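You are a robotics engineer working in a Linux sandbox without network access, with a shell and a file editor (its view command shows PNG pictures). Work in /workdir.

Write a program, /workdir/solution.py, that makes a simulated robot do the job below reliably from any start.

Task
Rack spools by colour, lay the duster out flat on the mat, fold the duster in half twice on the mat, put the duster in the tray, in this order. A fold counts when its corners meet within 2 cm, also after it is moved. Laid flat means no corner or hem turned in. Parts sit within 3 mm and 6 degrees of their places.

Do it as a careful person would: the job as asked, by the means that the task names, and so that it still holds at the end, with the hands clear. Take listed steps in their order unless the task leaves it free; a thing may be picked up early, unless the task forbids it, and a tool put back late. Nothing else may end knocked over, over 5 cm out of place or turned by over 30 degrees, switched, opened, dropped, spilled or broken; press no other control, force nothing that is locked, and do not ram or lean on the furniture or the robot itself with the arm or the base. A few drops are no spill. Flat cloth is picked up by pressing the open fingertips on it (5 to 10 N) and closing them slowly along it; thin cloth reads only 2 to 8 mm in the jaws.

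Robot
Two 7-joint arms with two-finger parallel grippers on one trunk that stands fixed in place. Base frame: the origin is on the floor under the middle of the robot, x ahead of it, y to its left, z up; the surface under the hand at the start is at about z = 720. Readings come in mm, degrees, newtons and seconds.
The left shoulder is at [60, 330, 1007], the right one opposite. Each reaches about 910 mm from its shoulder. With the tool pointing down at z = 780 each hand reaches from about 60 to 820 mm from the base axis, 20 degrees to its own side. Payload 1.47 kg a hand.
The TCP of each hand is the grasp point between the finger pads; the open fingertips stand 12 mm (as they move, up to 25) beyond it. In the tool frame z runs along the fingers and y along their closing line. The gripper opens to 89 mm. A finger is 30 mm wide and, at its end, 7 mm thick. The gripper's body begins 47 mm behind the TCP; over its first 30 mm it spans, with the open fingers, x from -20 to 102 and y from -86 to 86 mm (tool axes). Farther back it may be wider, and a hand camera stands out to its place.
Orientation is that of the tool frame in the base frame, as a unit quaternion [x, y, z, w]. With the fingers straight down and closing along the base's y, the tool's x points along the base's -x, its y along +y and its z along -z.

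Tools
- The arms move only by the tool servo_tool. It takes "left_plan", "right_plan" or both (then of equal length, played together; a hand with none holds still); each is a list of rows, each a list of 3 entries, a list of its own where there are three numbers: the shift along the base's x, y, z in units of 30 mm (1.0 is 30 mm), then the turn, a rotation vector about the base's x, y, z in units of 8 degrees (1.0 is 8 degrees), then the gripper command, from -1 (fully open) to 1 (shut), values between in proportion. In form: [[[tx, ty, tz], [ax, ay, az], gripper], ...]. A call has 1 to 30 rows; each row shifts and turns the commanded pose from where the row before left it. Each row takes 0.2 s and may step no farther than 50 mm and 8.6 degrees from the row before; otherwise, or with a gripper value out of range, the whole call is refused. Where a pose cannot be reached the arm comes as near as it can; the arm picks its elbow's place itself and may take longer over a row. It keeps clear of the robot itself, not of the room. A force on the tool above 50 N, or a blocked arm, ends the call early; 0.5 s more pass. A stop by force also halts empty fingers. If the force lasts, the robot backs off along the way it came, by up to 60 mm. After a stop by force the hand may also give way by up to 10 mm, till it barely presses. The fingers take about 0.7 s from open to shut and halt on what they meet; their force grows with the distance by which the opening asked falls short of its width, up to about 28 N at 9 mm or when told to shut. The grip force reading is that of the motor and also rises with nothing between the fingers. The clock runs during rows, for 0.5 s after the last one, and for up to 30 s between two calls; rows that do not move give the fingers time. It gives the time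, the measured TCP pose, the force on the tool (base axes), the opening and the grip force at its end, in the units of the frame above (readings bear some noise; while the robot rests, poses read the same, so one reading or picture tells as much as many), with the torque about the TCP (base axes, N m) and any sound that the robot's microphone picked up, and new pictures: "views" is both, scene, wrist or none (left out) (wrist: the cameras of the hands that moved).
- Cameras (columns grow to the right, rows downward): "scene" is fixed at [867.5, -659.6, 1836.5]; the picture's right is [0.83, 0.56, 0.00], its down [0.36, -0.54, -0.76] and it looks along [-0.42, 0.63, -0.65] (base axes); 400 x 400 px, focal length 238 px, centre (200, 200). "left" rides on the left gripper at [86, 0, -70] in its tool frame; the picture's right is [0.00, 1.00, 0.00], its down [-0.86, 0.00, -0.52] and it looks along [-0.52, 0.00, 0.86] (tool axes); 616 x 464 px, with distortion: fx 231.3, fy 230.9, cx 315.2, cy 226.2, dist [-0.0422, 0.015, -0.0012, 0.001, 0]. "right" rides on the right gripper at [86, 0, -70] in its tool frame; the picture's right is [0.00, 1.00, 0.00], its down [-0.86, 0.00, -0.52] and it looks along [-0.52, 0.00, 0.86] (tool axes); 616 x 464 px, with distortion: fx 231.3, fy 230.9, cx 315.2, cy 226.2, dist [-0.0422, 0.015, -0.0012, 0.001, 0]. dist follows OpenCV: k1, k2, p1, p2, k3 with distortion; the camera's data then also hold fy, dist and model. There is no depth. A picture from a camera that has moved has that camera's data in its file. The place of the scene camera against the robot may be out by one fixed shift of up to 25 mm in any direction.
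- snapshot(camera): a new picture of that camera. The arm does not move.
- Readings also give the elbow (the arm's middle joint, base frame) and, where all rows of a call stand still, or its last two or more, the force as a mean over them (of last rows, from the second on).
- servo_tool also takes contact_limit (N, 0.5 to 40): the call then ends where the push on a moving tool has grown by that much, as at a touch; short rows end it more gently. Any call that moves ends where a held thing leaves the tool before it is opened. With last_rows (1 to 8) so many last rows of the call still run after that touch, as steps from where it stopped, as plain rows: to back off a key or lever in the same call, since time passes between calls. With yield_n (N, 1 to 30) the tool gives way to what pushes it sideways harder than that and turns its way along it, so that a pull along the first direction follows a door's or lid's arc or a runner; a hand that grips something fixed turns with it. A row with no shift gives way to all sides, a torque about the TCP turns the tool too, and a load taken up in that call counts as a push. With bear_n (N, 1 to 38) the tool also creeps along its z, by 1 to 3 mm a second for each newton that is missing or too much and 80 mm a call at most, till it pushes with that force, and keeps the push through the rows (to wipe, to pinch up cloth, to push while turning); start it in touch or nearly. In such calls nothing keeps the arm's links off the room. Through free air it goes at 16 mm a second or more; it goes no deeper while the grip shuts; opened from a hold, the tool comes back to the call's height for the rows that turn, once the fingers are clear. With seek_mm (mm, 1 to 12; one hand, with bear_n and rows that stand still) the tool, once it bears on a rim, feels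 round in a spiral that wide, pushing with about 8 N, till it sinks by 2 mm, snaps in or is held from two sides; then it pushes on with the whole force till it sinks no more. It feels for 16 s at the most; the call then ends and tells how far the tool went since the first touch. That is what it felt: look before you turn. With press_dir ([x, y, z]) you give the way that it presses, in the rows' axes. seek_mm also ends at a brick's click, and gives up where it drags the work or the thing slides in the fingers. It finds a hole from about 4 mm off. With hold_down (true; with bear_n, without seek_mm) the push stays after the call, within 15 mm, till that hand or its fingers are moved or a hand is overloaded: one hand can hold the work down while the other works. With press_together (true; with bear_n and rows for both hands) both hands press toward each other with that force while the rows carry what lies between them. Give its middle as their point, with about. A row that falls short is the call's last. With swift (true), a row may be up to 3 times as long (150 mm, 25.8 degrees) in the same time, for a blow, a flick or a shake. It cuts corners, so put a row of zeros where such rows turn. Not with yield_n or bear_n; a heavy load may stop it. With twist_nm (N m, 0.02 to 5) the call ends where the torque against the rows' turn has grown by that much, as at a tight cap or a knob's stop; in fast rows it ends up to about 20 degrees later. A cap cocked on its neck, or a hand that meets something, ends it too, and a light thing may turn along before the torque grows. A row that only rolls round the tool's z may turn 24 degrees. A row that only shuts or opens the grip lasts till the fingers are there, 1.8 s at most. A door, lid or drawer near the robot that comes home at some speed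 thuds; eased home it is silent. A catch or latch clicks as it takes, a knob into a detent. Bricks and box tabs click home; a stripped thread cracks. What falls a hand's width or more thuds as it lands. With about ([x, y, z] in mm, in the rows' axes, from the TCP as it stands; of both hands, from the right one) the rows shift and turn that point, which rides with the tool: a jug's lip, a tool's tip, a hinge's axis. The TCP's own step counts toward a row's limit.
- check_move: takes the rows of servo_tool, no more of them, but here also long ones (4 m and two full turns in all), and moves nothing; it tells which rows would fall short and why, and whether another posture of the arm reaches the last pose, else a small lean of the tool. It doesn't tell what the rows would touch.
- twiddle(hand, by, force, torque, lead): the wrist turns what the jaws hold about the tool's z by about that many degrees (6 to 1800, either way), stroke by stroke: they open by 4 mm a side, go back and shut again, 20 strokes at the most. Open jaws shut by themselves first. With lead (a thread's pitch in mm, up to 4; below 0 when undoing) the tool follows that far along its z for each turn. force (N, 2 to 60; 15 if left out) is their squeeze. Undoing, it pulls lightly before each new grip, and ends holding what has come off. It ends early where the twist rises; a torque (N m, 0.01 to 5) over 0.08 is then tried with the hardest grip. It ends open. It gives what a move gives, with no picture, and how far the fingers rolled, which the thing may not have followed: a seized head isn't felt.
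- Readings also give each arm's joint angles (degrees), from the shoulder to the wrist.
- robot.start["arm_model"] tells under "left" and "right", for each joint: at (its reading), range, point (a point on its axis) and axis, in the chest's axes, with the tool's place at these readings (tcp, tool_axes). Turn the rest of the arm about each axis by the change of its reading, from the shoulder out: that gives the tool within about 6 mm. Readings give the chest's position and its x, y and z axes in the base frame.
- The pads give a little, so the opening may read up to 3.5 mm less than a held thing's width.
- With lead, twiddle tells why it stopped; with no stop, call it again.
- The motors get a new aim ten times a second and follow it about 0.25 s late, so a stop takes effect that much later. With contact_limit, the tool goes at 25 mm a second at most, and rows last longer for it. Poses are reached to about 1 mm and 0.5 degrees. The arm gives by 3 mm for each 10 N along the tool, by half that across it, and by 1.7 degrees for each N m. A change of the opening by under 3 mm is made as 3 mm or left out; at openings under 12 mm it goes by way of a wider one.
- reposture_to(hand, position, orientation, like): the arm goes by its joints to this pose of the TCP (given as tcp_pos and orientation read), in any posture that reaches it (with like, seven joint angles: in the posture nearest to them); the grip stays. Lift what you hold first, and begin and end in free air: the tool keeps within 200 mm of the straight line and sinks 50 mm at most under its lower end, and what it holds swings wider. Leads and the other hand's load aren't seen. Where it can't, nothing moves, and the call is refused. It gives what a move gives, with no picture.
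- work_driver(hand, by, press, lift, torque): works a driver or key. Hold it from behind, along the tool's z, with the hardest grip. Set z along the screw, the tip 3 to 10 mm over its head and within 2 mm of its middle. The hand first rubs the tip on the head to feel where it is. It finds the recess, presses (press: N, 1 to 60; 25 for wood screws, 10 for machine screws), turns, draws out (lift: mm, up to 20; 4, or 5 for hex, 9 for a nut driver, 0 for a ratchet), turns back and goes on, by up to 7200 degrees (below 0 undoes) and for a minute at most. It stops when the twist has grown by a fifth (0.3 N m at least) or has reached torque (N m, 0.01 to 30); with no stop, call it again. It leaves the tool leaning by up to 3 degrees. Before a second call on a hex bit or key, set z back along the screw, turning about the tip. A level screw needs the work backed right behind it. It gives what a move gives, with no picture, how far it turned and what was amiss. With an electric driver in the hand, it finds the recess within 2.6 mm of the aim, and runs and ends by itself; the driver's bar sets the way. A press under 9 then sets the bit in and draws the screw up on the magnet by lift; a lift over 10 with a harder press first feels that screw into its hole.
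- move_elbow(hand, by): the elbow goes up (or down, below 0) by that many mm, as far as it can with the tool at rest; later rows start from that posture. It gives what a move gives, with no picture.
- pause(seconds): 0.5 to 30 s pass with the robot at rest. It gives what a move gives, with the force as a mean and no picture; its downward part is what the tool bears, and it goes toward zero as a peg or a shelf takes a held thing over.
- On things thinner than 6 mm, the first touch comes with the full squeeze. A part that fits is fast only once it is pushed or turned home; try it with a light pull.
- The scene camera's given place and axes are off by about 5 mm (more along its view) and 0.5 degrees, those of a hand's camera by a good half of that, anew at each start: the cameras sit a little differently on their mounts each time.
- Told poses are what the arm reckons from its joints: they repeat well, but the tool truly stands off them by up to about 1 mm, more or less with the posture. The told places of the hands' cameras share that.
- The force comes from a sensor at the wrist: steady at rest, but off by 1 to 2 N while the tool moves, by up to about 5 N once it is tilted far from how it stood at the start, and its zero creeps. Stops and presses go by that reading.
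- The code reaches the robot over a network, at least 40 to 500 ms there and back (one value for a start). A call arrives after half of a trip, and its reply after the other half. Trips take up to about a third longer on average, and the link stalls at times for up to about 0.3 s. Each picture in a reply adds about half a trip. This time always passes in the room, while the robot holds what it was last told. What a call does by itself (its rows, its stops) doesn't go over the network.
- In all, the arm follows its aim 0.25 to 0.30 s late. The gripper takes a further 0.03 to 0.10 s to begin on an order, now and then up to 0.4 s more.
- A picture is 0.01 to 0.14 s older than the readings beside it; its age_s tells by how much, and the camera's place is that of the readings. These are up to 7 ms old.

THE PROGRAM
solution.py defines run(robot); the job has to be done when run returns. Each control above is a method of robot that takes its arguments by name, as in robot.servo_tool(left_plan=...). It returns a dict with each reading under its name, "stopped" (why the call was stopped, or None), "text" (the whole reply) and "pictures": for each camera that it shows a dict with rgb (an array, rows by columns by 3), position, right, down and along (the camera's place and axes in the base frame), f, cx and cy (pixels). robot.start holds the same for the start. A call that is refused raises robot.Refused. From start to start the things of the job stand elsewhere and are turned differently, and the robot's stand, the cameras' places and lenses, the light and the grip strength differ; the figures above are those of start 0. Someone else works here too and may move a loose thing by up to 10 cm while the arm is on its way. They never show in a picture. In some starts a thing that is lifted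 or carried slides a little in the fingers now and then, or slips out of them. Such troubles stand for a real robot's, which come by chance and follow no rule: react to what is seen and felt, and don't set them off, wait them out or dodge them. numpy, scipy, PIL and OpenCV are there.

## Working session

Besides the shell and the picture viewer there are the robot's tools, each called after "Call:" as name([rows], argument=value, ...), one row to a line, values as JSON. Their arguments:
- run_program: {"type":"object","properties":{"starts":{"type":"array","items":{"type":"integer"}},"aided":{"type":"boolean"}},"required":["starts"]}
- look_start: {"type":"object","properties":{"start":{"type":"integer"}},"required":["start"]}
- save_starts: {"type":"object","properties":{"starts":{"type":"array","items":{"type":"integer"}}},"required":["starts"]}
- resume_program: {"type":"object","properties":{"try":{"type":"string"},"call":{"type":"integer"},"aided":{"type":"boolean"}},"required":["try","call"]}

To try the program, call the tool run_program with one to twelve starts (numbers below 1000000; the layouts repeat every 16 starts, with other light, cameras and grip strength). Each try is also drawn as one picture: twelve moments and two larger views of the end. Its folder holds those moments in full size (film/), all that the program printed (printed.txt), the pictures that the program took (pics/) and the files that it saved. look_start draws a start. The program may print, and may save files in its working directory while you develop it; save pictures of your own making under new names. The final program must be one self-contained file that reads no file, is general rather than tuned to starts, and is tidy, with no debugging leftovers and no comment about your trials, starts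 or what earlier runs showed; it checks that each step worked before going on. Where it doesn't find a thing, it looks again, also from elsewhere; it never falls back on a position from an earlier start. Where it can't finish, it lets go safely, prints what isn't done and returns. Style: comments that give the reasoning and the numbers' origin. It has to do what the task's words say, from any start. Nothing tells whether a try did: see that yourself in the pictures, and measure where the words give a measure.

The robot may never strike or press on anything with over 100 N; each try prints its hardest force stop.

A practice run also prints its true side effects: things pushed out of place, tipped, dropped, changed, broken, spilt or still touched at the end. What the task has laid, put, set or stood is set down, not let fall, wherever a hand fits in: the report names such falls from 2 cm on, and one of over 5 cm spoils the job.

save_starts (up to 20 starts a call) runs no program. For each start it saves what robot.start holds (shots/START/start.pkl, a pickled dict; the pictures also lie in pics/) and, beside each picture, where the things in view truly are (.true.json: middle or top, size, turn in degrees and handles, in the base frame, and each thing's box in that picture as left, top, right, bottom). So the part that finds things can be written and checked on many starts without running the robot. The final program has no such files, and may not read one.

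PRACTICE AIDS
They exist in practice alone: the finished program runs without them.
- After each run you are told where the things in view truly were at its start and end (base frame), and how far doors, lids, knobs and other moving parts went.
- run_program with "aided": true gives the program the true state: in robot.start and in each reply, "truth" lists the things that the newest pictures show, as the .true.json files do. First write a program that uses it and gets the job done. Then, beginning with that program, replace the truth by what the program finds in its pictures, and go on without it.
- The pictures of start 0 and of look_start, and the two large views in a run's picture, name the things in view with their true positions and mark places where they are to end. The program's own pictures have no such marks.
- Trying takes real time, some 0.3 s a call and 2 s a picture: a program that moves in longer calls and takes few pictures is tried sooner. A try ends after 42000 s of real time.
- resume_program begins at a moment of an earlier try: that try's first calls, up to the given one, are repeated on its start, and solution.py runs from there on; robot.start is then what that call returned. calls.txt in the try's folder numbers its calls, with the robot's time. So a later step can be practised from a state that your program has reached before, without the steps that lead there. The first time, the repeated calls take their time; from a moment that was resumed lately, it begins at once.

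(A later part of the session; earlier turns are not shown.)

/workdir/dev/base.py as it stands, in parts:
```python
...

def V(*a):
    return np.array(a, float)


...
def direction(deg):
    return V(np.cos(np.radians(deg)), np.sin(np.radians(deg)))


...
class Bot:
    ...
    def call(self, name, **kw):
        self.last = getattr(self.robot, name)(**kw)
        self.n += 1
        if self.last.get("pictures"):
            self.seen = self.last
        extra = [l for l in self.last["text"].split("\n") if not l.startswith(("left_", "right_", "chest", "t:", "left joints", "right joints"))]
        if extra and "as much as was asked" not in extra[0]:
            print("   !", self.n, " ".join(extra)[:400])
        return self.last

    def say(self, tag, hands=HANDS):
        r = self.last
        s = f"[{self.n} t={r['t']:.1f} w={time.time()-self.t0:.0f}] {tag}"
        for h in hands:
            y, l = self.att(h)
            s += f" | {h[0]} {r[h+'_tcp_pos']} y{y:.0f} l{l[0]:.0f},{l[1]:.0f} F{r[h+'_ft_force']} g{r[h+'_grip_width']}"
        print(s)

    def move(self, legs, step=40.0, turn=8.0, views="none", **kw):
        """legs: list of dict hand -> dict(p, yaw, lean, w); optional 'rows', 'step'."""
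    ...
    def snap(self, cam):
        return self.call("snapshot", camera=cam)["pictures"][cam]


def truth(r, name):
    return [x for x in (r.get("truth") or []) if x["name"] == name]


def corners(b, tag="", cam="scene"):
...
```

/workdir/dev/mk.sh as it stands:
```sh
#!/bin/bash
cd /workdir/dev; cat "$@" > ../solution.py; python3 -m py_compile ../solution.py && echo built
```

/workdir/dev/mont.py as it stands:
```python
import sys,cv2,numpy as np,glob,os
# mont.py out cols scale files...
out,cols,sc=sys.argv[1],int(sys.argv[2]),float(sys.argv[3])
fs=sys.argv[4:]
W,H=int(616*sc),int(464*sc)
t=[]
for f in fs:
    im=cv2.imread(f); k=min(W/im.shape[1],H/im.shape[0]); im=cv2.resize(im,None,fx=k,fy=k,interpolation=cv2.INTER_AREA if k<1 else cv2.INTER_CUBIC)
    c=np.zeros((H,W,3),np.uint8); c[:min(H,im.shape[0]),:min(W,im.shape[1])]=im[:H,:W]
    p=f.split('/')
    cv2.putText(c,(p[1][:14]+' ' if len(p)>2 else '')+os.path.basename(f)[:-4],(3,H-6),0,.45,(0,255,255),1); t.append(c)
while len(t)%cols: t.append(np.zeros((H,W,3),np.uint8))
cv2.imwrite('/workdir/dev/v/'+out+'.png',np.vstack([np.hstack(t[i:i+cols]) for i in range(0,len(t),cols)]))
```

Call:
run_program(starts=[0,4,7,8], aided=true)

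```text
start 0: the program crashed; ended at 19 s after 10 calls; force stops 0; side effects: none; picture: runs/003_start0/film.png
truly, at the start (base frame, mm): spool middle [555.0, -374.0, 746.0], turned -101.0 degrees; spool middle [434.0, -334.0, 746.0], turned -98.0 degrees; spool middle [573.0, -455.0, 746.0], turned 7.0 degrees; spool middle [548.0, -297.0, 746.0], turned 128.0 degrees; spool middle [487.0, -427.0, 746.0], turned 179.0 degrees; spool middle [679.0, -333.0, 746.0], turned 95.0 degrees; duster middle [516.0, 349.0, 737.0], its own corners [[547.0, 467.0, 721.0], [516.0, 372.0, 720.0], [438.0, 277.0, 721.0], [550.0, 338.0, 721.0]], 26% lying open; mat top [600.0, 25.0, 723.0], turned -90.0 degrees; duster tray top [730.0, 350.0, 724.0], turned -90.0 degrees; spool rack middle [605.0, -205.0, 749.0], turned -90.0 degrees
truly, at the end (base frame, mm): spool middle [555.0, -374.0, 746.0], turned -101.0 degrees; spool middle [434.0, -334.0, 746.0], turned -98.0 degrees; spool middle [573.0, -455.0, 746.0], turned 7.0 degrees; spool middle [548.0, -297.0, 746.0], turned 128.0 degrees; spool middle [487.0, -427.0, 746.0], turned 179.0 degrees; spool middle [679.0, -333.0, 746.0], turned 95.0 degrees; duster middle [521.0, 362.0, 735.0], its own corners [[551.0, 477.0, 721.0], [520.0, 385.0, 721.0], [436.0, 280.0, 721.0], [555.0, 347.0, 721.0]], 26% lying open; mat top [600.0, 25.0, 723.0], turned -90.0 degrees; duster tray top [730.0, 350.0, 724.0], turned -90.0 degrees; spool rack middle [605.0, -205.0, 749.0], turned -90.0 degrees
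[1 t=4.0 w=2] over | l [535.4, 446.4, 900.1] y150 l-0,-0 F[-0.1, 0.1, -0.1] g43.8 | r [550.5, -304.7, 999.4] y-270 l0,30 F[-0.2, 0.1, -0.4] g88.9
[2 t=5.6 w=5] near | l [534.9, 446.9, 752.6] y150 l-0,-0 F[0.0, -0.2, 0.1] g43.8
[3 t=7.1 w=8] touch | l [535.9, 446.2, 745.8] y150 l-0,-0 F[0.2, 0.2, 1.0] g43.8
[4 t=9.8 w=16] shut | l [535.9, 445.5, 746.1] y150 l0,-0 F[-0.1, -0.7, 5.4] g0.0
[5 t=11.4 w=20] lift | l [534.7, 445.7, 797.0] y150 l0,-0 F[-0.1, 0.0, -0.1] g0.0
[6 t=16.6 w=23] lift | l [581.6, 65.4, 1111.4] y45 l0,0 F[-0.3, 0.0, 0.7] g0.0 | r [550.1, -304.4, 999.4] y-270 l0,30 F[0.0, 0.1, -0.4] g88.9
   ! 8 taken
   C hang [[551, 477, 721], [520, 385, 721], [436, 280, 721], [555, 347, 721]] top 768.0 open 0.26
   ! 9 taken
   ! 10 taken
Traceback (most recent call last):
  File "solution.py", line 167, in run
    b.move([{L: dict(p=V(mat[0]+10, mat[1]-10, 1060))}, {L: dict(p=V(*(A + V(90, -90)), 900))}], step=15); b.say("half", [L])
    ~~~~~~^^^^^^^^^^^^^^^^^^^^^^^^^^^^^^^^^^^^^^^^^^^^^^^^^^^^^^^^^^^^^^^^^^^^^^^^^^^^^^^^^^^^^^^^^^^^^^^
  File "solution.py", line 97, in move
    yaw, lean = self.att(h)
                ~~~~~~~~^^^
  File "solution.py", line 66, in att
    yaw, lean = split_attitude(self.rot(h))
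                               ~~~~~~~~^^^
  File "solution.py", line 63, in rot
    return Rot.from_quat(self.last[h + "_orientation"])
                         ~~~~~~~~~^^^^^^^^^^^^^^^^^^^^
KeyError: 'left_orientation'

start 4: the program crashed; ended at 24 s after 10 calls; force stops 0; side effects: none; picture: runs/003_start4/film.png
truly, at the start (base frame, mm): spool middle [510.0, -461.0, 746.0], turned 159.0 degrees; spool middle [386.0, -313.0, 746.0], turned -1.0 degrees; spool middle [672.0, -303.0, 746.0], turned -86.0 degrees; spool middle [484.0, -289.0, 746.0], turned 120.0 degrees; spool middle [366.0, -381.0, 746.0], turned 179.0 degrees; spool middle [589.0, -316.0, 746.0], turned 19.0 degrees; duster middle [408.0, 374.0, 735.0], its own corners [[455.0, 475.0, 721.0], [380.0, 384.0, 721.0], [398.0, 354.0, 762.0], [457.0, 437.0, 721.0]], 29% lying open; mat top [500.0, 25.0, 723.0], turned -90.0 degrees; duster tray top [630.0, 350.0, 724.0], turned -90.0 degrees; spool rack middle [505.0, -205.0, 749.0], turned -90.0 degrees; tray middle [630.0, 350.0, 731.0], turned -90.0 degrees
truly, at the end (base frame, mm): spool middle [510.0, -461.0, 746.0], turned 159.0 degrees; spool middle [386.0, -313.0, 746.0], turned -1.0 degrees; spool middle [672.0, -303.0, 746.0], turned -86.0 degrees; spool middle [484.0, -289.0, 746.0], turned 120.0 degrees; spool middle [366.0, -381.0, 746.0], turned 179.0 degrees; spool middle [589.0, -316.0, 746.0], turned 19.0 degrees; duster middle [457.0, 167.0, 741.0], its own corners [[486.0, 228.0, 731.0], [494.0, 211.0, 721.0], [453.0, 159.0, 724.0], [377.0, 183.0, 749.0]], 20% lying open; mat top [500.0, 25.0, 723.0], turned -90.0 degrees; duster tray top [630.0, 350.0, 724.0], turned -90.0 degrees;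 spool rack middle [505.0, -205.0, 749.0], turned -90.0 degrees; tray middle [630.0, 350.0, 731.0], turned -90.0 degrees
[1 t=4.5 w=3] over | l [442.6, 454.6, 899.5] y150 l0,0 F[0.0, 0.1, -0.1] g43.5 | r [450.9, -305.4, 1000.1] y-270 l-0,30 F[-0.5, 0.0, 0.3] g88.7
[2 t=6.2 w=6] near | l [441.9, 454.8, 752.4] y150 l-0,0 F[-0.2, 0.2, 0.1] g43.5
[3 t=7.8 w=10] touch | l [443.3, 454.8, 746.2] y150 l-0,0 F[0.4, 0.2, 1.2] g43.5
[4 t=14.4 w=31] shut | l [443.4, 454.0, 746.5] y150 l0,0 F[0.0, -0.6, 7.2] g1.2
[5 t=16.1 w=36] lift | l [442.9, 454.4, 798.5] y150 l0,0 F[0.2, 0.1, 0.2] g1.2
   ! 6 stopped in row 19 (left hand): the held thing left the tool; the commanded pose is now the measured one
[6 t=20.6 w=46] lift | l [462.2, 146.9, 1080.3] y73 l-0,0 F[0.5, 0.6, 0.3] g0.0 | r [450.8, -305.1, 1000.3] y-270 l-0,30 F[-0.5, 0.1, 0.2] g88.7
   ! 8 taken
   C hang [[486, 228, 731], [494, 211, 721], [453, 159, 724], [377, 183, 749]] top 793.0 open 0.2
   ! 9 taken
   ! 10 taken
Traceback (most recent call last):
  File "solution.py", line 167, in run
    b.move([{L: dict(p=V(mat[0]+10, mat[1]-10, 1060))}, {L: dict(p=V(*(A + V(90, -90)), 900))}], step=15); b.say("half", [L])
    ~~~~~~^^^^^^^^^^^^^^^^^^^^^^^^^^^^^^^^^^^^^^^^^^^^^^^^^^^^^^^^^^^^^^^^^^^^^^^^^^^^^^^^^^^^^^^^^^^^^^^
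  File "solution.py", line 97, in move
    yaw, lean = self.att(h)
                ~~~~~~~~^^^
  File "solution.py", line 66, in att
    yaw, lean = split_attitude(self.rot(h))
                               ~~~~~~~~^^^
  File "solution.py", line 63, in rot
    return Rot.from_quat(self.last[h + "_orientation"])
                         ~~~~~~~~~^^^^^^^^^^^^^^^^^^^^
KeyError: 'left_orientation'

start 7: the program crashed; ended at 17 s after 10 calls; force stops 0; side effects: none; picture: runs/003_start7/film.png
truly, at the start (base frame, mm): spool middle [483.0, -452.0, 746.0], turned 108.0 degrees; spool middle [353.0, -293.0, 746.0], turned 57.0 degrees; spool middle [713.0, -294.0, 746.0], turned 6.0 degrees; spool middle [509.0, -341.0, 746.0], turned 80.0 degrees; spool middle [339.0, -384.0, 746.0], turned -34.0 degrees; spool middle [633.0, -335.0, 746.0], turned -97.0 degrees; duster middle [392.0, 336.0, 736.0], its own corners [[381.0, 451.0, 721.0], [368.0, 342.0, 721.0], [392.0, 291.0, 771.0], [406.0, 389.0, 721.0]], 31% lying open; mat top [500.0, 25.0, 723.0], turned -90.0 degrees; duster tray top [630.0, 350.0, 724.0], turned -90.0 degrees; spool rack middle [505.0, -205.0, 749.0], turned -90.0 degrees; tray middle [630.0, 350.0, 731.0], turned -90.0 degrees
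truly, at the end (base frame, mm): spool middle [483.0, -452.0, 746.0], turned 108.0 degrees; spool middle [353.0, -293.0, 746.0], turned 57.0 degrees; spool middle [713.0, -294.0, 746.0], turned 6.0 degrees; spool middle [509.0, -341.0, 746.0], turned 80.0 degrees; spool middle [339.0, -384.0, 746.0], turned -34.0 degrees; spool middle [633.0, -335.0, 746.0], turned -97.0 degrees; duster middle [399.0, 350.0, 733.0], its own corners [[393.0, 472.0, 721.0], [370.0, 356.0, 721.0], [399.0, 299.0, 769.0], [432.0, 405.0, 721.0]], 35% lying open; mat top [500.0, 25.0, 723.0], turned -90.0 degrees; duster tray top [630.0, 350.0, 724.0], turned -90.0 degrees; spool rack middle [505.0, -205.0, 749.0], turned -90.0 degrees
[1 t=4.1 w=3] over | l [368.4, 430.4, 898.6] y150 l0,0 F[0.2, 0.0, 0.1] g43.9 | r [450.4, -305.7, 1000.2] y-270 l-0,30 F[-0.3, -0.5, -0.6] g88.8
[2 t=5.5 w=5] near | l [368.1, 430.0, 752.9] y150 l0,0 F[0.1, -0.1, 0.2] g43.9
[3 t=6.9 w=8] touch | l [368.9, 430.3, 745.9] y150 l0,-0 F[0.1, 0.1, 1.8] g43.9
[4 t=8.7 w=13] shut | l [369.5, 430.3, 746.3] y150 l0,0 F[-0.2, 0.1, 4.9] g0.0
[5 t=10.2 w=16] lift | l [368.0, 430.1, 798.0] y150 l0,0 F[0.2, -0.3, 0.2] g0.0
[6 t=15.2 w=20] lift | l [481.0, 64.2, 1110.5] y45 l0,0 F[0.1, 0.3, 0.6] g0.0 | r [450.0, -305.5, 1000.1] y-270 l-0,30 F[-0.3, -0.6, -0.3] g88.8
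   ! 8 taken
   C hang [[393, 472, 721], [370, 356, 721], [399, 299, 769], [432, 405, 721]] top 769.0 open 0.35
   ! 9 taken
   ! 10 taken
Traceback (most recent call last):
  File "solution.py", line 167, in run
    b.move([{L: dict(p=V(mat[0]+10, mat[1]-10, 1060))}, {L: dict(p=V(*(A + V(90, -90)), 900))}], step=15); b.say("half", [L])
    ~~~~~~^^^^^^^^^^^^^^^^^^^^^^^^^^^^^^^^^^^^^^^^^^^^^^^^^^^^^^^^^^^^^^^^^^^^^^^^^^^^^^^^^^^^^^^^^^^^^^^
  File "solution.py", line 97, in move
    yaw, lean = self.att(h)
                ~~~~~~~~^^^
  File "solution.py", line 66, in att
    yaw, lean = split_attitude(self.rot(h))
                               ~~~~~~~~^^^
  File "solution.py", line 63, in rot
    return Rot.from_quat(self.last[h + "_orientation"])
                         ~~~~~~~~~^^^^^^^^^^^^^^^^^^^^
KeyError: 'left_orientation'

start 8: the program crashed; ended at 17 s after 10 calls; force stops 0; side effects: duster is still touched; picture: runs/003_start8/film.png
truly, at the start (base frame, mm): spool middle [644.0, -417.0, 746.0], turned -157.0 degrees; spool middle [454.0, -283.0, 746.0], turned 86.0 degrees; spool middle [756.0, -411.0, 746.0], turned -52.0 degrees; spool middle [586.0, -322.0, 746.0], turned -12.0 degrees; spool middle [454.0, -362.0, 746.0], turned -89.0 degrees; spool middle [745.0, -305.0, 746.0], turned 12.0 degrees; duster middle [458.0, 367.0, 737.0], its own corners [[512.0, 455.0, 721.0], [474.0, 385.0, 721.0], [469.0, 346.0, 742.0], [512.0, 395.0, 721.0]], 29% lying open; mat top [600.0, 25.0, 723.0], turned -90.0 degrees; duster tray top [730.0, 350.0, 724.0], turned -90.0 degrees; spool rack middle [605.0, -205.0, 749.0], turned -90.0 degrees; tray middle [730.0, 350.0, 731.0], turned -90.0 degrees
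truly, at the end (base frame, mm): spool middle [644.0, -417.0, 746.0], turned -157.0 degrees; spool middle [454.0, -283.0, 746.0], turned 86.0 degrees; spool middle [756.0, -411.0, 746.0], turned -52.0 degrees; spool middle [586.0, -322.0, 746.0], turned -12.0 degrees; spool middle [454.0, -362.0, 746.0], turned -89.0 degrees; spool middle [745.0, -305.0, 746.0], turned 12.0 degrees; duster middle [563.0, 52.0, 921.0], its own corners [[659.0, 83.0, 872.0], [591.0, -2.0, 756.0], [560.0, 72.0, 857.0], [567.0, 44.0, 1063.0]], 16% lying open; mat top [600.0, 25.0, 723.0], turned -90.0 degrees; duster tray top [730.0, 350.0, 724.0], turned -90.0 degrees; spool rack middle [605.0, -205.0, 749.0], turned -90.0 degrees
[1 t=3.6 w=2] over | l [499.8, 434.2, 899.3] y150 l-0,-0 F[0.1, -0.1, 0.0] g43.7 | r [549.8, -305.8, 1001.0] y-271 l0,30 F[0.1, 0.7, -0.1] g88.8
[2 t=5.1 w=5] near | l [499.3, 433.4, 752.8] y150 l0,-0 F[0.1, -0.1, 0.2] g43.7
[3 t=6.4 w=8] touch | l [499.5, 434.2, 746.8] y150 l0,-0 F[-0.1, 0.0, 1.5] g43.7
[4 t=8.5 w=16] shut | l [500.3, 433.3, 747.5] y150 l0,-0 F[0.1, -0.7, 6.1] g1.7
[5 t=9.9 w=21] lift | l [498.1, 433.9, 796.9] y150 l0,-0 F[0.1, 0.2, 0.0] g1.7
[6 t=15.0 w=35] lift | l [581.7, 64.1, 1110.6] y45 l0,-1 F[0.1, 0.0, -0.2] g1.7 | r [549.6, -305.0, 1000.8] y-270 l0,30 F[0.3, 0.4, -0.3] g88.8
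   ! 8 taken
   C hang [[657, 67, 873], [586, -2, 755], [543, 75, 856], [567, 44, 1063]] top 1098.0 open 0.16
   ! 9 taken
   ! 10 taken
Traceback (most recent call last):
  File "solution.py", line 167, in run
    b.move([{L: dict(p=V(mat[0]+10, mat[1]-10, 1060))}, {L: dict(p=V(*(A + V(90, -90)), 900))}], step=15); b.say("half", [L])
    ~~~~~~^^^^^^^^^^^^^^^^^^^^^^^^^^^^^^^^^^^^^^^^^^^^^^^^^^^^^^^^^^^^^^^^^^^^^^^^^^^^^^^^^^^^^^^^^^^^^^^
  File "solution.py", line 97, in move
    yaw, lean = self.att(h)
                ~~~~~~~~^^^
  File "solution.py", line 66, in att
    yaw, lean = split_attitude(self.rot(h))
                               ~~~~~~~~^^^
  File "solution.py", line 63, in rot
    return Rot.from_quat(self.last[h + "_orientation"])
                         ~~~~~~~~~^^^^^^^^^^^^^^^^^^^^
KeyError: 'left_orientation'
```

```bash
cd /workdir; ls runs/003_start0/pics/*.png | xargs -n1 basename | tr '\n' ' '; python3 dev/mont.py a 4 0.65 $(for s in 0 4 7 8; do ls runs/003_start$s/pics/*_left.png | grep -v 000_ | head -3; ls runs/003_start$s/pics/*_right.png | tail -1; done)
```

```text
000_left.png 000_right.png 000_scene.png 002_left.png 005_left.png 006_left.png 011_scene.png 012_right.png 013_left.png 
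```

View /workdir/dev/v/a.png

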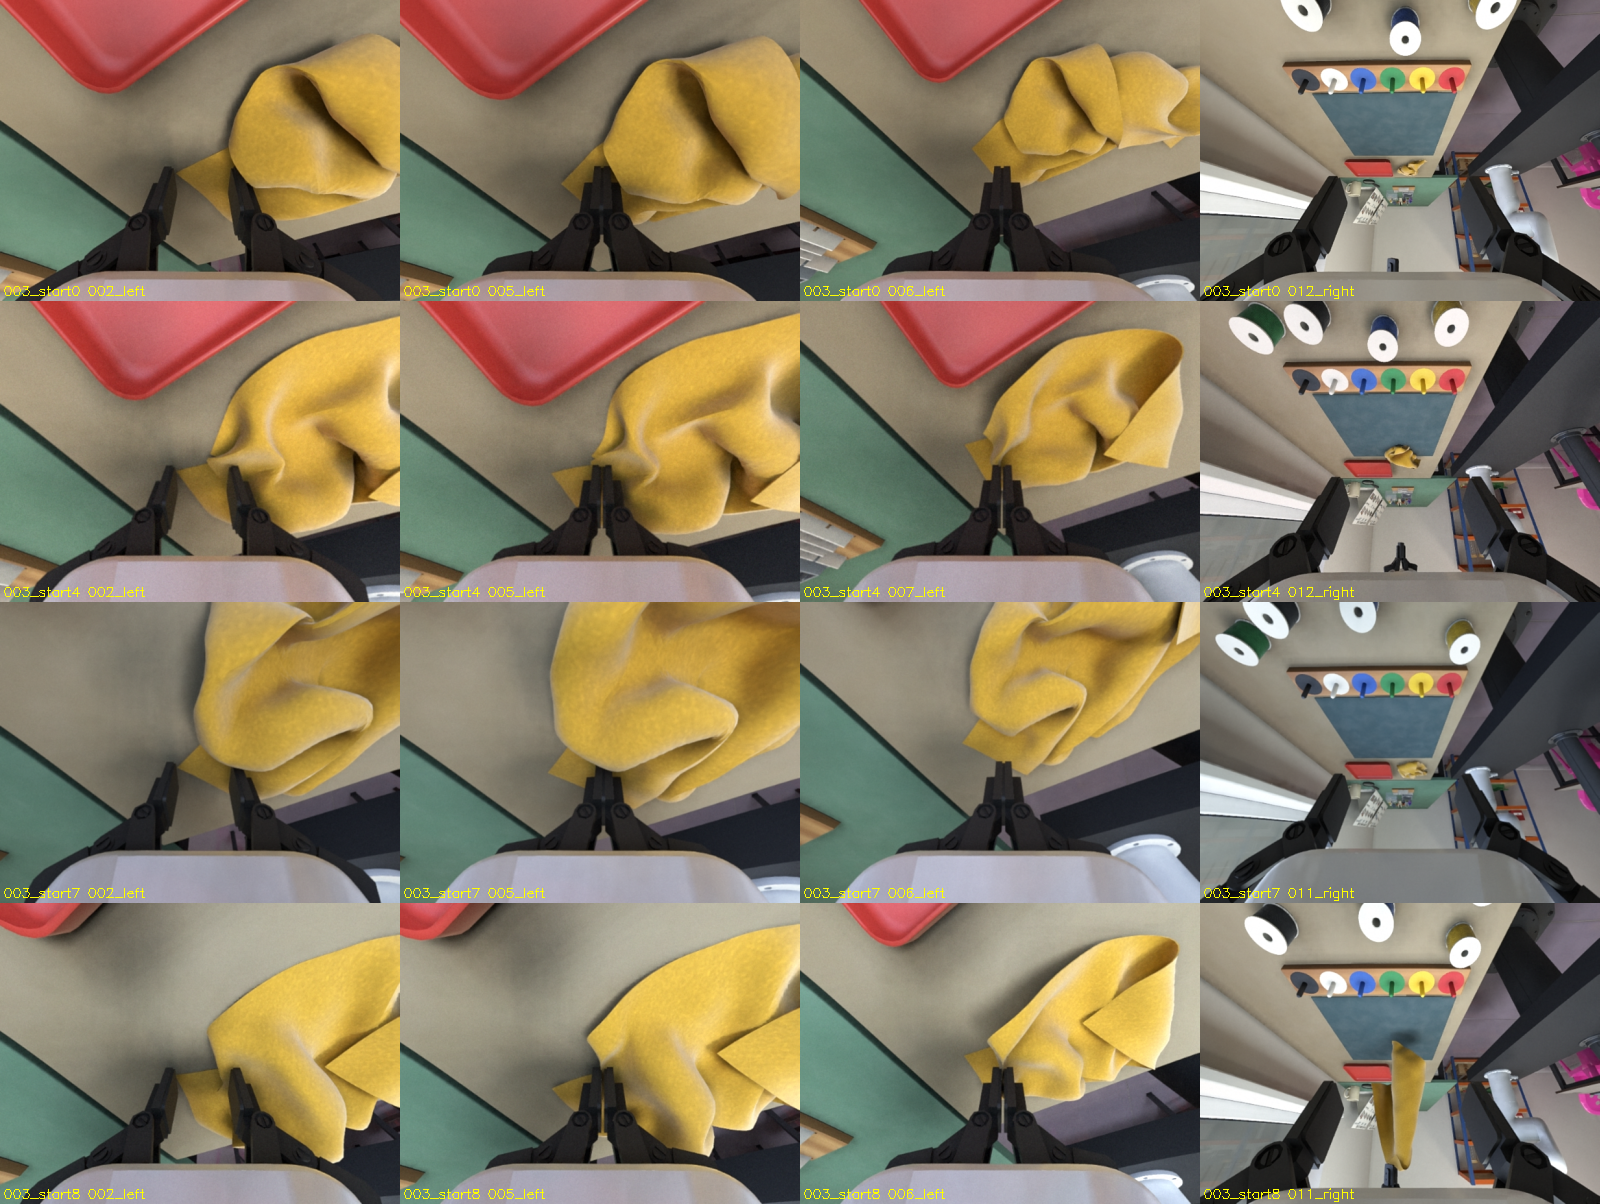

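```bash
cd /workdir; python3 - <<'EOF'
s=open('dev/base.py').read()
s=s.replace('''        self.last = getattr(self.robot, name)(**kw)
        self.n += 1
        if self.last.get("pictures"):
            self.seen = self.last
''','''        r = getattr(self.robot, name)(**kw)
        self.n += 1
        if r.get("pictures"):
            self.seen = r
            for c, p in r["pictures"].items():
                save_pic(f"{self.n:03d}_{c}", p, r)
        if name in ("snapshot", "check_move"):
            return r
        self.last = r
''')
s=s.replace('print(','log(')
s=s.replace('''def V(*a):''','''def log(*a):
    with open("log.txt", "a") as f:
        print(*a, file=f)


def save_pic(name, p, r):
    import pickle
    ok, buf = cv2.imencode(".png", p["rgb"][:, :, ::-1])
    open("p" + name + ".png", "wb").write(buf.tobytes())
    d = {k: (v.tolist() if hasattr(v, "tolist") else v) for k, v in p.items() if k != "rgb"}
    d["truth"] = r.get("truth")
    import json
    json.dump(d, open("p" + name + ".json", "w"))


def V(*a):''',1)
s+='''

def pinch(b, spec, w=36, force=7, z0=756, views="none", rows=2):
    """spec: hand -> (xy, yaw[, lean])"""
    hs = list(spec)
    b.move([{h: dict(p=V(*spec[h][0], 830), yaw=spec[h][1], lean=(spec[h] + ((0, 0),))[2], w=w) for h in hs}, {h: {} for h in hs}], step=100, turn=20, swift=True)
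    b.move({h: dict(p=V(*spec[h][0], z0)) for h in hs}, views=views)
    for h in hs:
        b.move({h: dict(z=725)}, step=5, contact_limit=3); b.say("touch", [h])
        b.move([{h: {}, "rows": 2}, {h: dict(w=0), "rows": rows}], bear_n=force, views=views); b.say("shut", [h])
'''
open('dev/base.py','w').write(s)
EOF
cat > dev/e3.py <<'EOF'
def run(robot):
    b = Bot(robot)
    d = truth(robot.start, "duster")[0]
    mat = np.array(truth(robot.start, "mat")[0]["top"])
    c = np.array(d["own_corners"][0])
    mode = int(abs(robot.start["left_tcp_pos"][0]) * 10) % 2
    L, R = "left", "right"
    yaw = 55
    p = c[:2] - direction(yaw) * 20
    b.move({L: dict(p=V(*p, 900), yaw=yaw + 180 * mode, w=44), R: dict(p=V(mat[0]-20, mat[1]-380, 1000), yaw=-270, lean=(0, 20))}, step=100, turn=20, swift=True); b.say(f"over mode {mode}")
    pinch(b, {L: (p, yaw + 180 * mode)}, views="wrist")
    b.move({L: dict(z=800)}, step=15); b.say("lift", [L])
    u = direction(90)
    A = mat[:2] + u * 165; C = mat[:2] - u * 175
    b.move([{L: dict(p=V(p[0]-30, p[1]-80, 1090))}, {L: dict(p=V(*(C + u * 30), 1100), yaw=90)}], step=30); b.say("lift")
    b.call("pause", seconds=1)
    corners(b, "hang", R); b.snap(L)
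    b.move([{L: dict(p=V(*(C + u * 30), 1060))}, {L: dict(p=V(*(C + u * 200), 900))}], step=15); b.say("half", [L])
    corners(b, "half", R)
    b.move([{L: dict(p=V(*(A - u * 20), 790))}, {L: dict(p=V(*A, 752))}], step=15); b.say("down", [L])
    corners(b, "down", R)
    b.move([{L: dict(w=40)}, {L: dict(z=950)}], step=30); b.say("up", [L])
    b.move([{L: dict(p=V(mat[0]-20, mat[1], 1000), yaw=0, w=89)}], views="wrist")
    corners(b, "end", None)
EOF
dev/mk.sh base.py e3.py; python3 -c "
import pickle
for s in range(16):
    d=pickle.load(open(f'shots/{s}/start.pkl','rb')); print(s,int(abs(d['left_tcp_pos'][0])*10)%2,end='; ')"
```

```text
built
0 0; 1 1; 2 1; 3 0; 4 0; 5 0; 6 1; 7 1; 8 1; 9 0; 10 1; 11 0; 12 1; 13 0; 14 1; 15 0; 
```

Call:
run_program(starts=[0,1,6,7,9,10], aided=true)

```text
start 0: the program ran to its end; ended at 33 s after 16 calls; force stops 0; side effects: none; picture: runs/004_start0/film.png
truly, at the start (base frame, mm): spool middle [555.0, -374.0, 746.0], turned -101.0 degrees; spool middle [434.0, -334.0, 746.0], turned -98.0 degrees; spool middle [573.0, -455.0, 746.0], turned 7.0 degrees; spool middle [548.0, -297.0, 746.0], turned 128.0 degrees; spool middle [487.0, -427.0, 746.0], turned 179.0 degrees; spool middle [679.0, -333.0, 746.0], turned 95.0 degrees; duster middle [516.0, 349.0, 737.0], its own corners [[547.0, 467.0, 721.0], [516.0, 372.0, 720.0], [438.0, 277.0, 721.0], [550.0, 338.0, 721.0]], 26% lying open; mat top [600.0, 25.0, 723.0], turned -90.0 degrees; duster tray top [730.0, 350.0, 724.0], turned -90.0 degrees; spool rack middle [605.0, -205.0, 749.0], turned -90.0 degrees
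truly, at the end (base frame, mm): spool middle [555.0, -374.0, 746.0], turned -101.0 degrees; spool middle [434.0, -334.0, 746.0], turned -98.0 degrees; spool middle [573.0, -455.0, 746.0], turned 7.0 degrees; spool middle [548.0, -297.0, 746.0], turned 128.0 degrees; spool middle [487.0, -427.0, 746.0], turned 179.0 degrees; spool middle [679.0, -333.0, 746.0], turned 95.0 degrees; duster middle [602.0, 40.0, 738.0], its own corners [[600.0, 208.0, 739.0], [545.0, -16.0, 732.0], [559.0, -25.0, 724.0], [657.0, 0.0, 724.0]], 27% lying open; mat top [600.0, 25.0, 723.0], turned -90.0 degrees; duster tray top [730.0, 350.0, 724.0], turned -90.0 degrees; spool rack middle [605.0, -205.0, 749.0], turned -90.0 degrees

start 1: the program ran to its end; ended at 38 s after 16 calls; force stops 0; side effects: none; picture: runs/004_start1/film.png
truly, at the start (base frame, mm): spool middle [497.0, -447.0, 746.0], turned 165.0 degrees; spool middle [385.0, -355.0, 746.0], turned -16.0 degrees; spool middle [783.0, -370.0, 746.0], turned -13.0 degrees; spool middle [495.0, -372.0, 746.0], turned -16.0 degrees; spool middle [385.0, -494.0, 746.0], turned 31.0 degrees; spool middle [656.0, -367.0, 746.0], turned 25.0 degrees; duster middle [410.0, 348.0, 737.0], its own corners [[468.0, 441.0, 721.0], [402.0, 365.0, 721.0], [420.0, 306.0, 767.0], [471.0, 401.0, 721.0]], 31% lying open; mat top [550.0, -25.0, 723.0], turned -90.0 degrees; duster tray top [680.0, 300.0, 724.0], turned -90.0 degrees; spool rack middle [555.0, -255.0, 749.0], turned -90.0 degrees; tray middle [680.0, 300.0, 731.0], turned -90.0 degrees
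truly, at the end (base frame, mm): spool middle [497.0, -447.0, 746.0], turned 165.0 degrees; spool middle [385.0, -355.0, 746.0], turned -16.0 degrees; spool middle [783.0, -370.0, 746.0], turned -13.0 degrees; spool middle [495.0, -372.0, 746.0], turned -16.0 degrees; spool middle [385.0, -494.0, 746.0], turned 31.0 degrees; spool middle [656.0, -367.0, 746.0], turned 25.0 degrees; duster middle [542.0, 20.0, 738.0], its own corners [[563.0, 135.0, 749.0], [585.0, 44.0, 724.0], [522.0, -62.0, 724.0], [494.0, 19.0, 724.0]], 31% lying open; mat top [550.0, -25.0, 723.0], turned -90.0 degrees; duster tray top [680.0, 300.0, 724.0], turned -90.0 degrees; spool rack middle [555.0, -255.0, 749.0], turned -90.0 degrees

start 6: the program ran to its end; ended at 37 s after 16 calls; force stops 0; side effects: none; picture: runs/004_start6/film.png
truly, at the start (base frame, mm): spool middle [538.0, -297.0, 746.0], turned 76.0 degrees; spool middle [386.0, -131.0, 746.0], turned 117.0 degrees; spool middle [701.0, -138.0, 746.0], turned -4.0 degrees; spool middle [538.0, -93.0, 746.0], turned -4.0 degrees; spool middle [434.0, -238.0, 746.0], turned 172.0 degrees; spool middle [615.0, -104.0, 746.0], turned -5.0 degrees; duster middle [411.0, 517.0, 736.0], its own corners [[448.0, 635.0, 721.0], [405.0, 545.0, 721.0], [372.0, 500.0, 722.0], [468.0, 520.0, 721.0]], 27% lying open; mat top [550.0, 225.0, 723.0], turned -90.0 degrees; duster tray top [680.0, 550.0, 724.0], turned -90.0 degrees; spool rack middle [555.0, -5.0, 749.0], turned -90.0 degrees; tray middle [680.0, 550.0, 731.0], turned -90.0 degrees
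truly, at the end (base frame, mm): spool middle [538.0, -297.0, 746.0], turned 76.0 degrees; spool middle [386.0, -131.0, 746.0], turned 117.0 degrees; spool middle [701.0, -138.0, 746.0], turned -4.0 degrees; spool middle [538.0, -93.0, 746.0], turned -4.0 degrees; spool middle [434.0, -238.0, 746.0], turned 172.0 degrees; spool middle [615.0, -104.0, 746.0], turned -5.0 degrees; duster middle [521.0, 282.0, 738.0], its own corners [[549.0, 372.0, 726.0], [570.0, 257.0, 731.0], [461.0, 157.0, 724.0], [567.0, 241.0, 735.0]], 28% lying open; mat top [550.0, 225.0, 723.0], turned -90.0 degrees; duster tray top [680.0, 550.0, 724.0], turned -90.0 degrees; spool rack middle [555.0, -5.0, 749.0], turned -90.0 degrees

start 7: the program ran to its end; ended at 34 s after 16 calls; force stops 0; side effects: none; picture: runs/004_start7/film.png
truly, at the start (base frame, mm): spool middle [483.0, -452.0, 746.0], turned 108.0 degrees; spool middle [353.0, -293.0, 746.0], turned 57.0 degrees; spool middle [713.0, -294.0, 746.0], turned 6.0 degrees; spool middle [509.0, -341.0, 746.0], turned 80.0 degrees; spool middle [339.0, -384.0, 746.0], turned -34.0 degrees; spool middle [633.0, -335.0, 746.0], turned -97.0 degrees; duster middle [392.0, 336.0, 736.0], its own corners [[381.0, 451.0, 721.0], [368.0, 342.0, 721.0], [392.0, 291.0, 771.0], [406.0, 389.0, 721.0]], 31% lying open; mat top [500.0, 25.0, 723.0], turned -90.0 degrees; duster tray top [630.0, 350.0, 724.0], turned -90.0 degrees; spool rack middle [505.0, -205.0, 749.0], turned -90.0 degrees; tray middle [630.0, 350.0, 731.0], turned -90.0 degrees
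truly, at the end (base frame, mm): spool middle [483.0, -452.0, 746.0], turned 108.0 degrees; spool middle [353.0, -293.0, 746.0], turned 57.0 degrees; spool middle [713.0, -294.0, 746.0], turned 6.0 degrees; spool middle [509.0, -341.0, 746.0], turned 80.0 degrees; spool middle [339.0, -384.0, 746.0], turned -34.0 degrees; spool middle [633.0, -335.0, 746.0], turned -97.0 degrees; duster middle [476.0, 88.0, 732.0], its own corners [[502.0, 166.0, 739.0], [552.0, 74.0, 726.0], [447.0, -78.0, 724.0], [524.0, 32.0, 729.0]], 36% lying open; mat top [500.0, 25.0, 723.0], turned -90.0 degrees; duster tray top [630.0, 350.0, 724.0], turned -90.0 degrees; spool rack middle [505.0, -205.0, 749.0], turned -90.0 degrees

start 9: the program ran to its end; ended at 35 s after 16 calls; force stops 0; side effects: none; picture: runs/004_start9/film.png
truly, at the start (base frame, mm): spool middle [570.0, -417.0, 746.0], turned -19.0 degrees; spool middle [474.0, -346.0, 746.0], turned -55.0 degrees; spool middle [717.0, -467.0, 746.0], turned -45.0 degrees; spool middle [600.0, -326.0, 746.0], turned -2.0 degrees; spool middle [454.0, -445.0, 746.0], turned 10.0 degrees; spool middle [667.0, -346.0, 746.0], turned 19.0 degrees; duster middle [468.0, 258.0, 735.0], its own corners [[476.0, 380.0, 721.0], [443.0, 270.0, 721.0], [436.0, 210.0, 731.0], [517.0, 299.0, 721.0]], 33% lying open; mat top [600.0, -25.0, 723.0], turned -90.0 degrees; duster tray top [730.0, 300.0, 724.0], turned -90.0 degrees; blue shorts middle [604.0, -798.0, 740.0], its own corners (two of the hem, then the upper outer ends) [[666.0, -874.0, 751.0], [566.0, -805.0, 721.0], [669.0, -786.0, 722.0], [642.0, -893.0, 730.0]], the middle of its top edge [714.0, -854.0, 723.0], 25% lying open; tray middle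 [730.0, 300.0, 731.0], turned -90.0 degrees
truly, at the end (base frame, mm): spool middle [570.0, -417.0, 746.0], turned -19.0 degrees; spool middle [474.0, -346.0, 746.0], turned -55.0 degrees; spool middle [717.0, -467.0, 746.0], turned -45.0 degrees; spool middle [600.0, -326.0, 746.0], turned -2.0 degrees; spool middle [454.0, -445.0, 746.0], turned 10.0 degrees; spool middle [667.0, -346.0, 746.0], turned 19.0 degrees; duster middle [604.0, 22.0, 738.0], its own corners [[592.0, 166.0, 723.0], [568.0, -54.0, 724.0], [604.0, -62.0, 731.0], [558.0, -46.0, 730.0]], 26% lying open; mat top [600.0, -25.0, 723.0], turned -90.0 degrees; duster tray top [730.0, 300.0, 724.0], turned -90.0 degrees; spool rack middle [605.0, -255.0, 749.0], turned -90.0 degrees

start 10: the program ran to its end; ended at 33 s after 16 calls; force stops 0; side effects: none; picture: runs/004_start10/film.png
truly, at the start (base frame, mm): spool middle [609.0, -655.0, 746.0], turned 136.0 degrees; spool middle [555.0, -522.0, 746.0], turned 24.0 degrees; spool middle [749.0, -522.0, 746.0], turned -54.0 degrees; spool middle [621.0, -441.0, 746.0], turned -47.0 degrees; spool middle [431.0, -492.0, 746.0], turned 68.0 degrees; spool middle [746.0, -436.0, 746.0], turned -6.0 degrees; duster middle [477.0, 170.0, 737.0], its own corners [[490.0, 282.0, 721.0], [451.0, 180.0, 721.0], [462.0, 145.0, 766.0], [538.0, 214.0, 721.0]], 27% lying open; mat top [600.0, -125.0, 723.0], turned -90.0 degrees; duster tray top [730.0, 200.0, 724.0], turned -90.0 degrees; spool rack middle [605.0, -355.0, 749.0], turned -90.0 degrees; tray middle [730.0, 200.0, 731.0], turned -90.0 degrees
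truly, at the end (base frame, mm): spool middle [609.0, -655.0, 746.0], turned 136.0 degrees; spool middle [555.0, -522.0, 746.0], turned 24.0 degrees; spool middle [749.0, -522.0, 746.0], turned -54.0 degrees; spool middle [621.0, -441.0, 746.0], turned -47.0 degrees; spool middle [431.0, -492.0, 746.0], turned 68.0 degrees; spool middle [746.0, -436.0, 746.0], turned -6.0 degrees; duster middle [511.0, -9.0, 741.0], its own corners [[637.0, 54.0, 736.0], [552.0, -16.0, 724.0], [504.0, 42.0, 724.0], [544.0, -66.0, 724.0]], 24% lying open; mat top [600.0, -125.0, 723.0], turned -90.0 degrees; duster tray top [730.0, 200.0, 724.0], turned -90.0 degrees; spool rack middle [605.0, -355.0, 749.0], turned -90.0 degrees; tray middle [730.0, 200.0, 731.0], turned -90.0 degrees
```

```bash
cd /workdir; ls runs/004_start0; for s in 0 7; do cut -c1-150 runs/004_start$s/log.txt | grep -v taken; done; python3 dev/mont.py a 5 0.52 $(for s in 0 1 6 7 9 10; do ls runs/004_start$s/p*.png | tail -5 ; done)
```

```text
calls.txt
film
film.png
log.txt
p003_left.json
p003_left.png
p005_left.json
p005_left.png
p009_right.json
p009_right.png
p010_left.json
p010_left.png
p012_right.json
p012_right.png
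p014_right.json
p014_right.png
p016_left.json
p016_left.png
pics
printed.txt
solution.py
[1 t=3.7 w=2] over mode 0 | l [535.7, 451.8, 900.0] y55 l-0,-0 F[0.1, 0.3, 0.2] g43.8 | r [580.3, -355.5, 1000.3] y-270 l-0,20 F[-0.1, -0.2, 0.3] g88.
[4 t=7.6 w=7] touch | l [536.1, 450.3, 746.1] y55 l0,0 F[0.0, -0.1, 0.5] g35.7
[5 t=9.9 w=13] shut | l [537.6, 451.6, 745.8] y55 l0,-0 F[-0.2, 0.3, 6.4] g2.1
[6 t=11.5 w=17] lift | l [535.9, 450.5, 796.5] y55 l-0,0 F[0.0, 0.0, -0.2] g2.1
   ! 7 left hand out of reach, approached as far as the arm can: row 25 (row 25: the arm is stretched; short by 9.0 mm and 1.0 degrees)
[7 t=17.4 w=30] lift | l [580.9, -24.8, 1098.5] y83 l0,0 F[-0.3, -0.5, -0.8] g2.1 | r [580.2, -354.9, 999.7] y-270 l-0,20 F[0.2, -0.1, -0.3] g88.9
   C hang [[583, -4, 1083], [549, -60, 837], [569, -8, 726], [608, -53, 845]] top 1084.0 open 0.11
   ! 11 left hand out of reach, approached as far as the arm can: row 1 (row 1: the arm is stretched; short by 13.0 mm and 0.0 degrees)
[11 t=20.5 w=38] half | l [581.0, -26.9, 1096.5] y83 l0,0 F[0.0, 0.0, -0.1] g2.1
   C half [[583, -6, 1081], [549, -64, 835], [566, -15, 724], [606, -57, 843]] top 1082.0 open 0.11
[13 t=27.2 w=55] down | l [601.3, 189.0, 751.9] y83 l0,-0 F[-0.5, -1.7, 3.7] g2.1
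   C down [[604, 210, 738], [545, -16, 733], [559, -25, 724], [657, 0, 724]] top 777.0 open 0.27
[15 t=30.2 w=59] up | l [600.8, 190.5, 949.0] y83 l0,-0 F[-0.2, -0.3, -0.6] g39.9
   C end [[600, 208, 739], [545, -16, 732], [559, -25, 724], [657, 0, 724]] top 776.0 open 0.27
[1 t=3.7 w=2] over mode 1 | l [369.1, 434.2, 899.1] y235 l-0,-0 F[-0.2, 0.0, 0.2] g43.6 | r [480.4, -355.0, 998.7] y-270 l-0,20 F[0.0, -0.5, -0.2] g88
[4 t=7.3 w=7] touch | l [370.1, 434.7, 745.9] y235 l0,0 F[-0.1, 0.2, 1.3] g35.6
[5 t=9.7 w=13] shut | l [371.5, 434.8, 746.0] y235 l0,0 F[0.3, 0.7, 5.7] g2.0
[6 t=11.1 w=17] lift | l [369.8, 434.5, 797.2] y235 l0,0 F[-0.4, 0.1, 0.1] g2.0
[7 t=18.1 w=34] lift | l [498.7, -120.3, 1098.8] y90 l0,0 F[0.2, 0.1, -0.2] g2.0 | r [480.4, -355.2, 999.4] y-270 l-0,20 F[-0.5, -0.6, -0.2] g88.8
   C hang [[499, -130, 1091], [515, -108, 861], [452, -85, 730], [526, -71, 849]] top 1091.0 open 0.11
[11 t=24.6 w=52] half | l [499.7, 49.0, 900.2] y90 l0,1 F[0.4, -0.2, 0.7] g2.0
   C half [[501, 40, 892], [552, 71, 725], [437, -81, 737], [523, 30, 729]] top 892.0 open 0.27
[13 t=28.2 w=63] down | l [500.3, 190.2, 752.5] y90 l0,1 F[-0.4, -0.9, 1.9] g2.0
   C down [[500, 181, 744], [552, 71, 726], [446, -77, 724], [523, 32, 730]] top 755.0 open 0.35
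[15 t=30.9 w=68] up | l [499.3, 190.4, 949.4] y90 l0,1 F[-0.2, -0.1, 0.1] g39.9
   C end [[502, 166, 739], [552, 74, 726], [447, -78, 724], [524, 32, 729]] top 754.0 open 0.36
```

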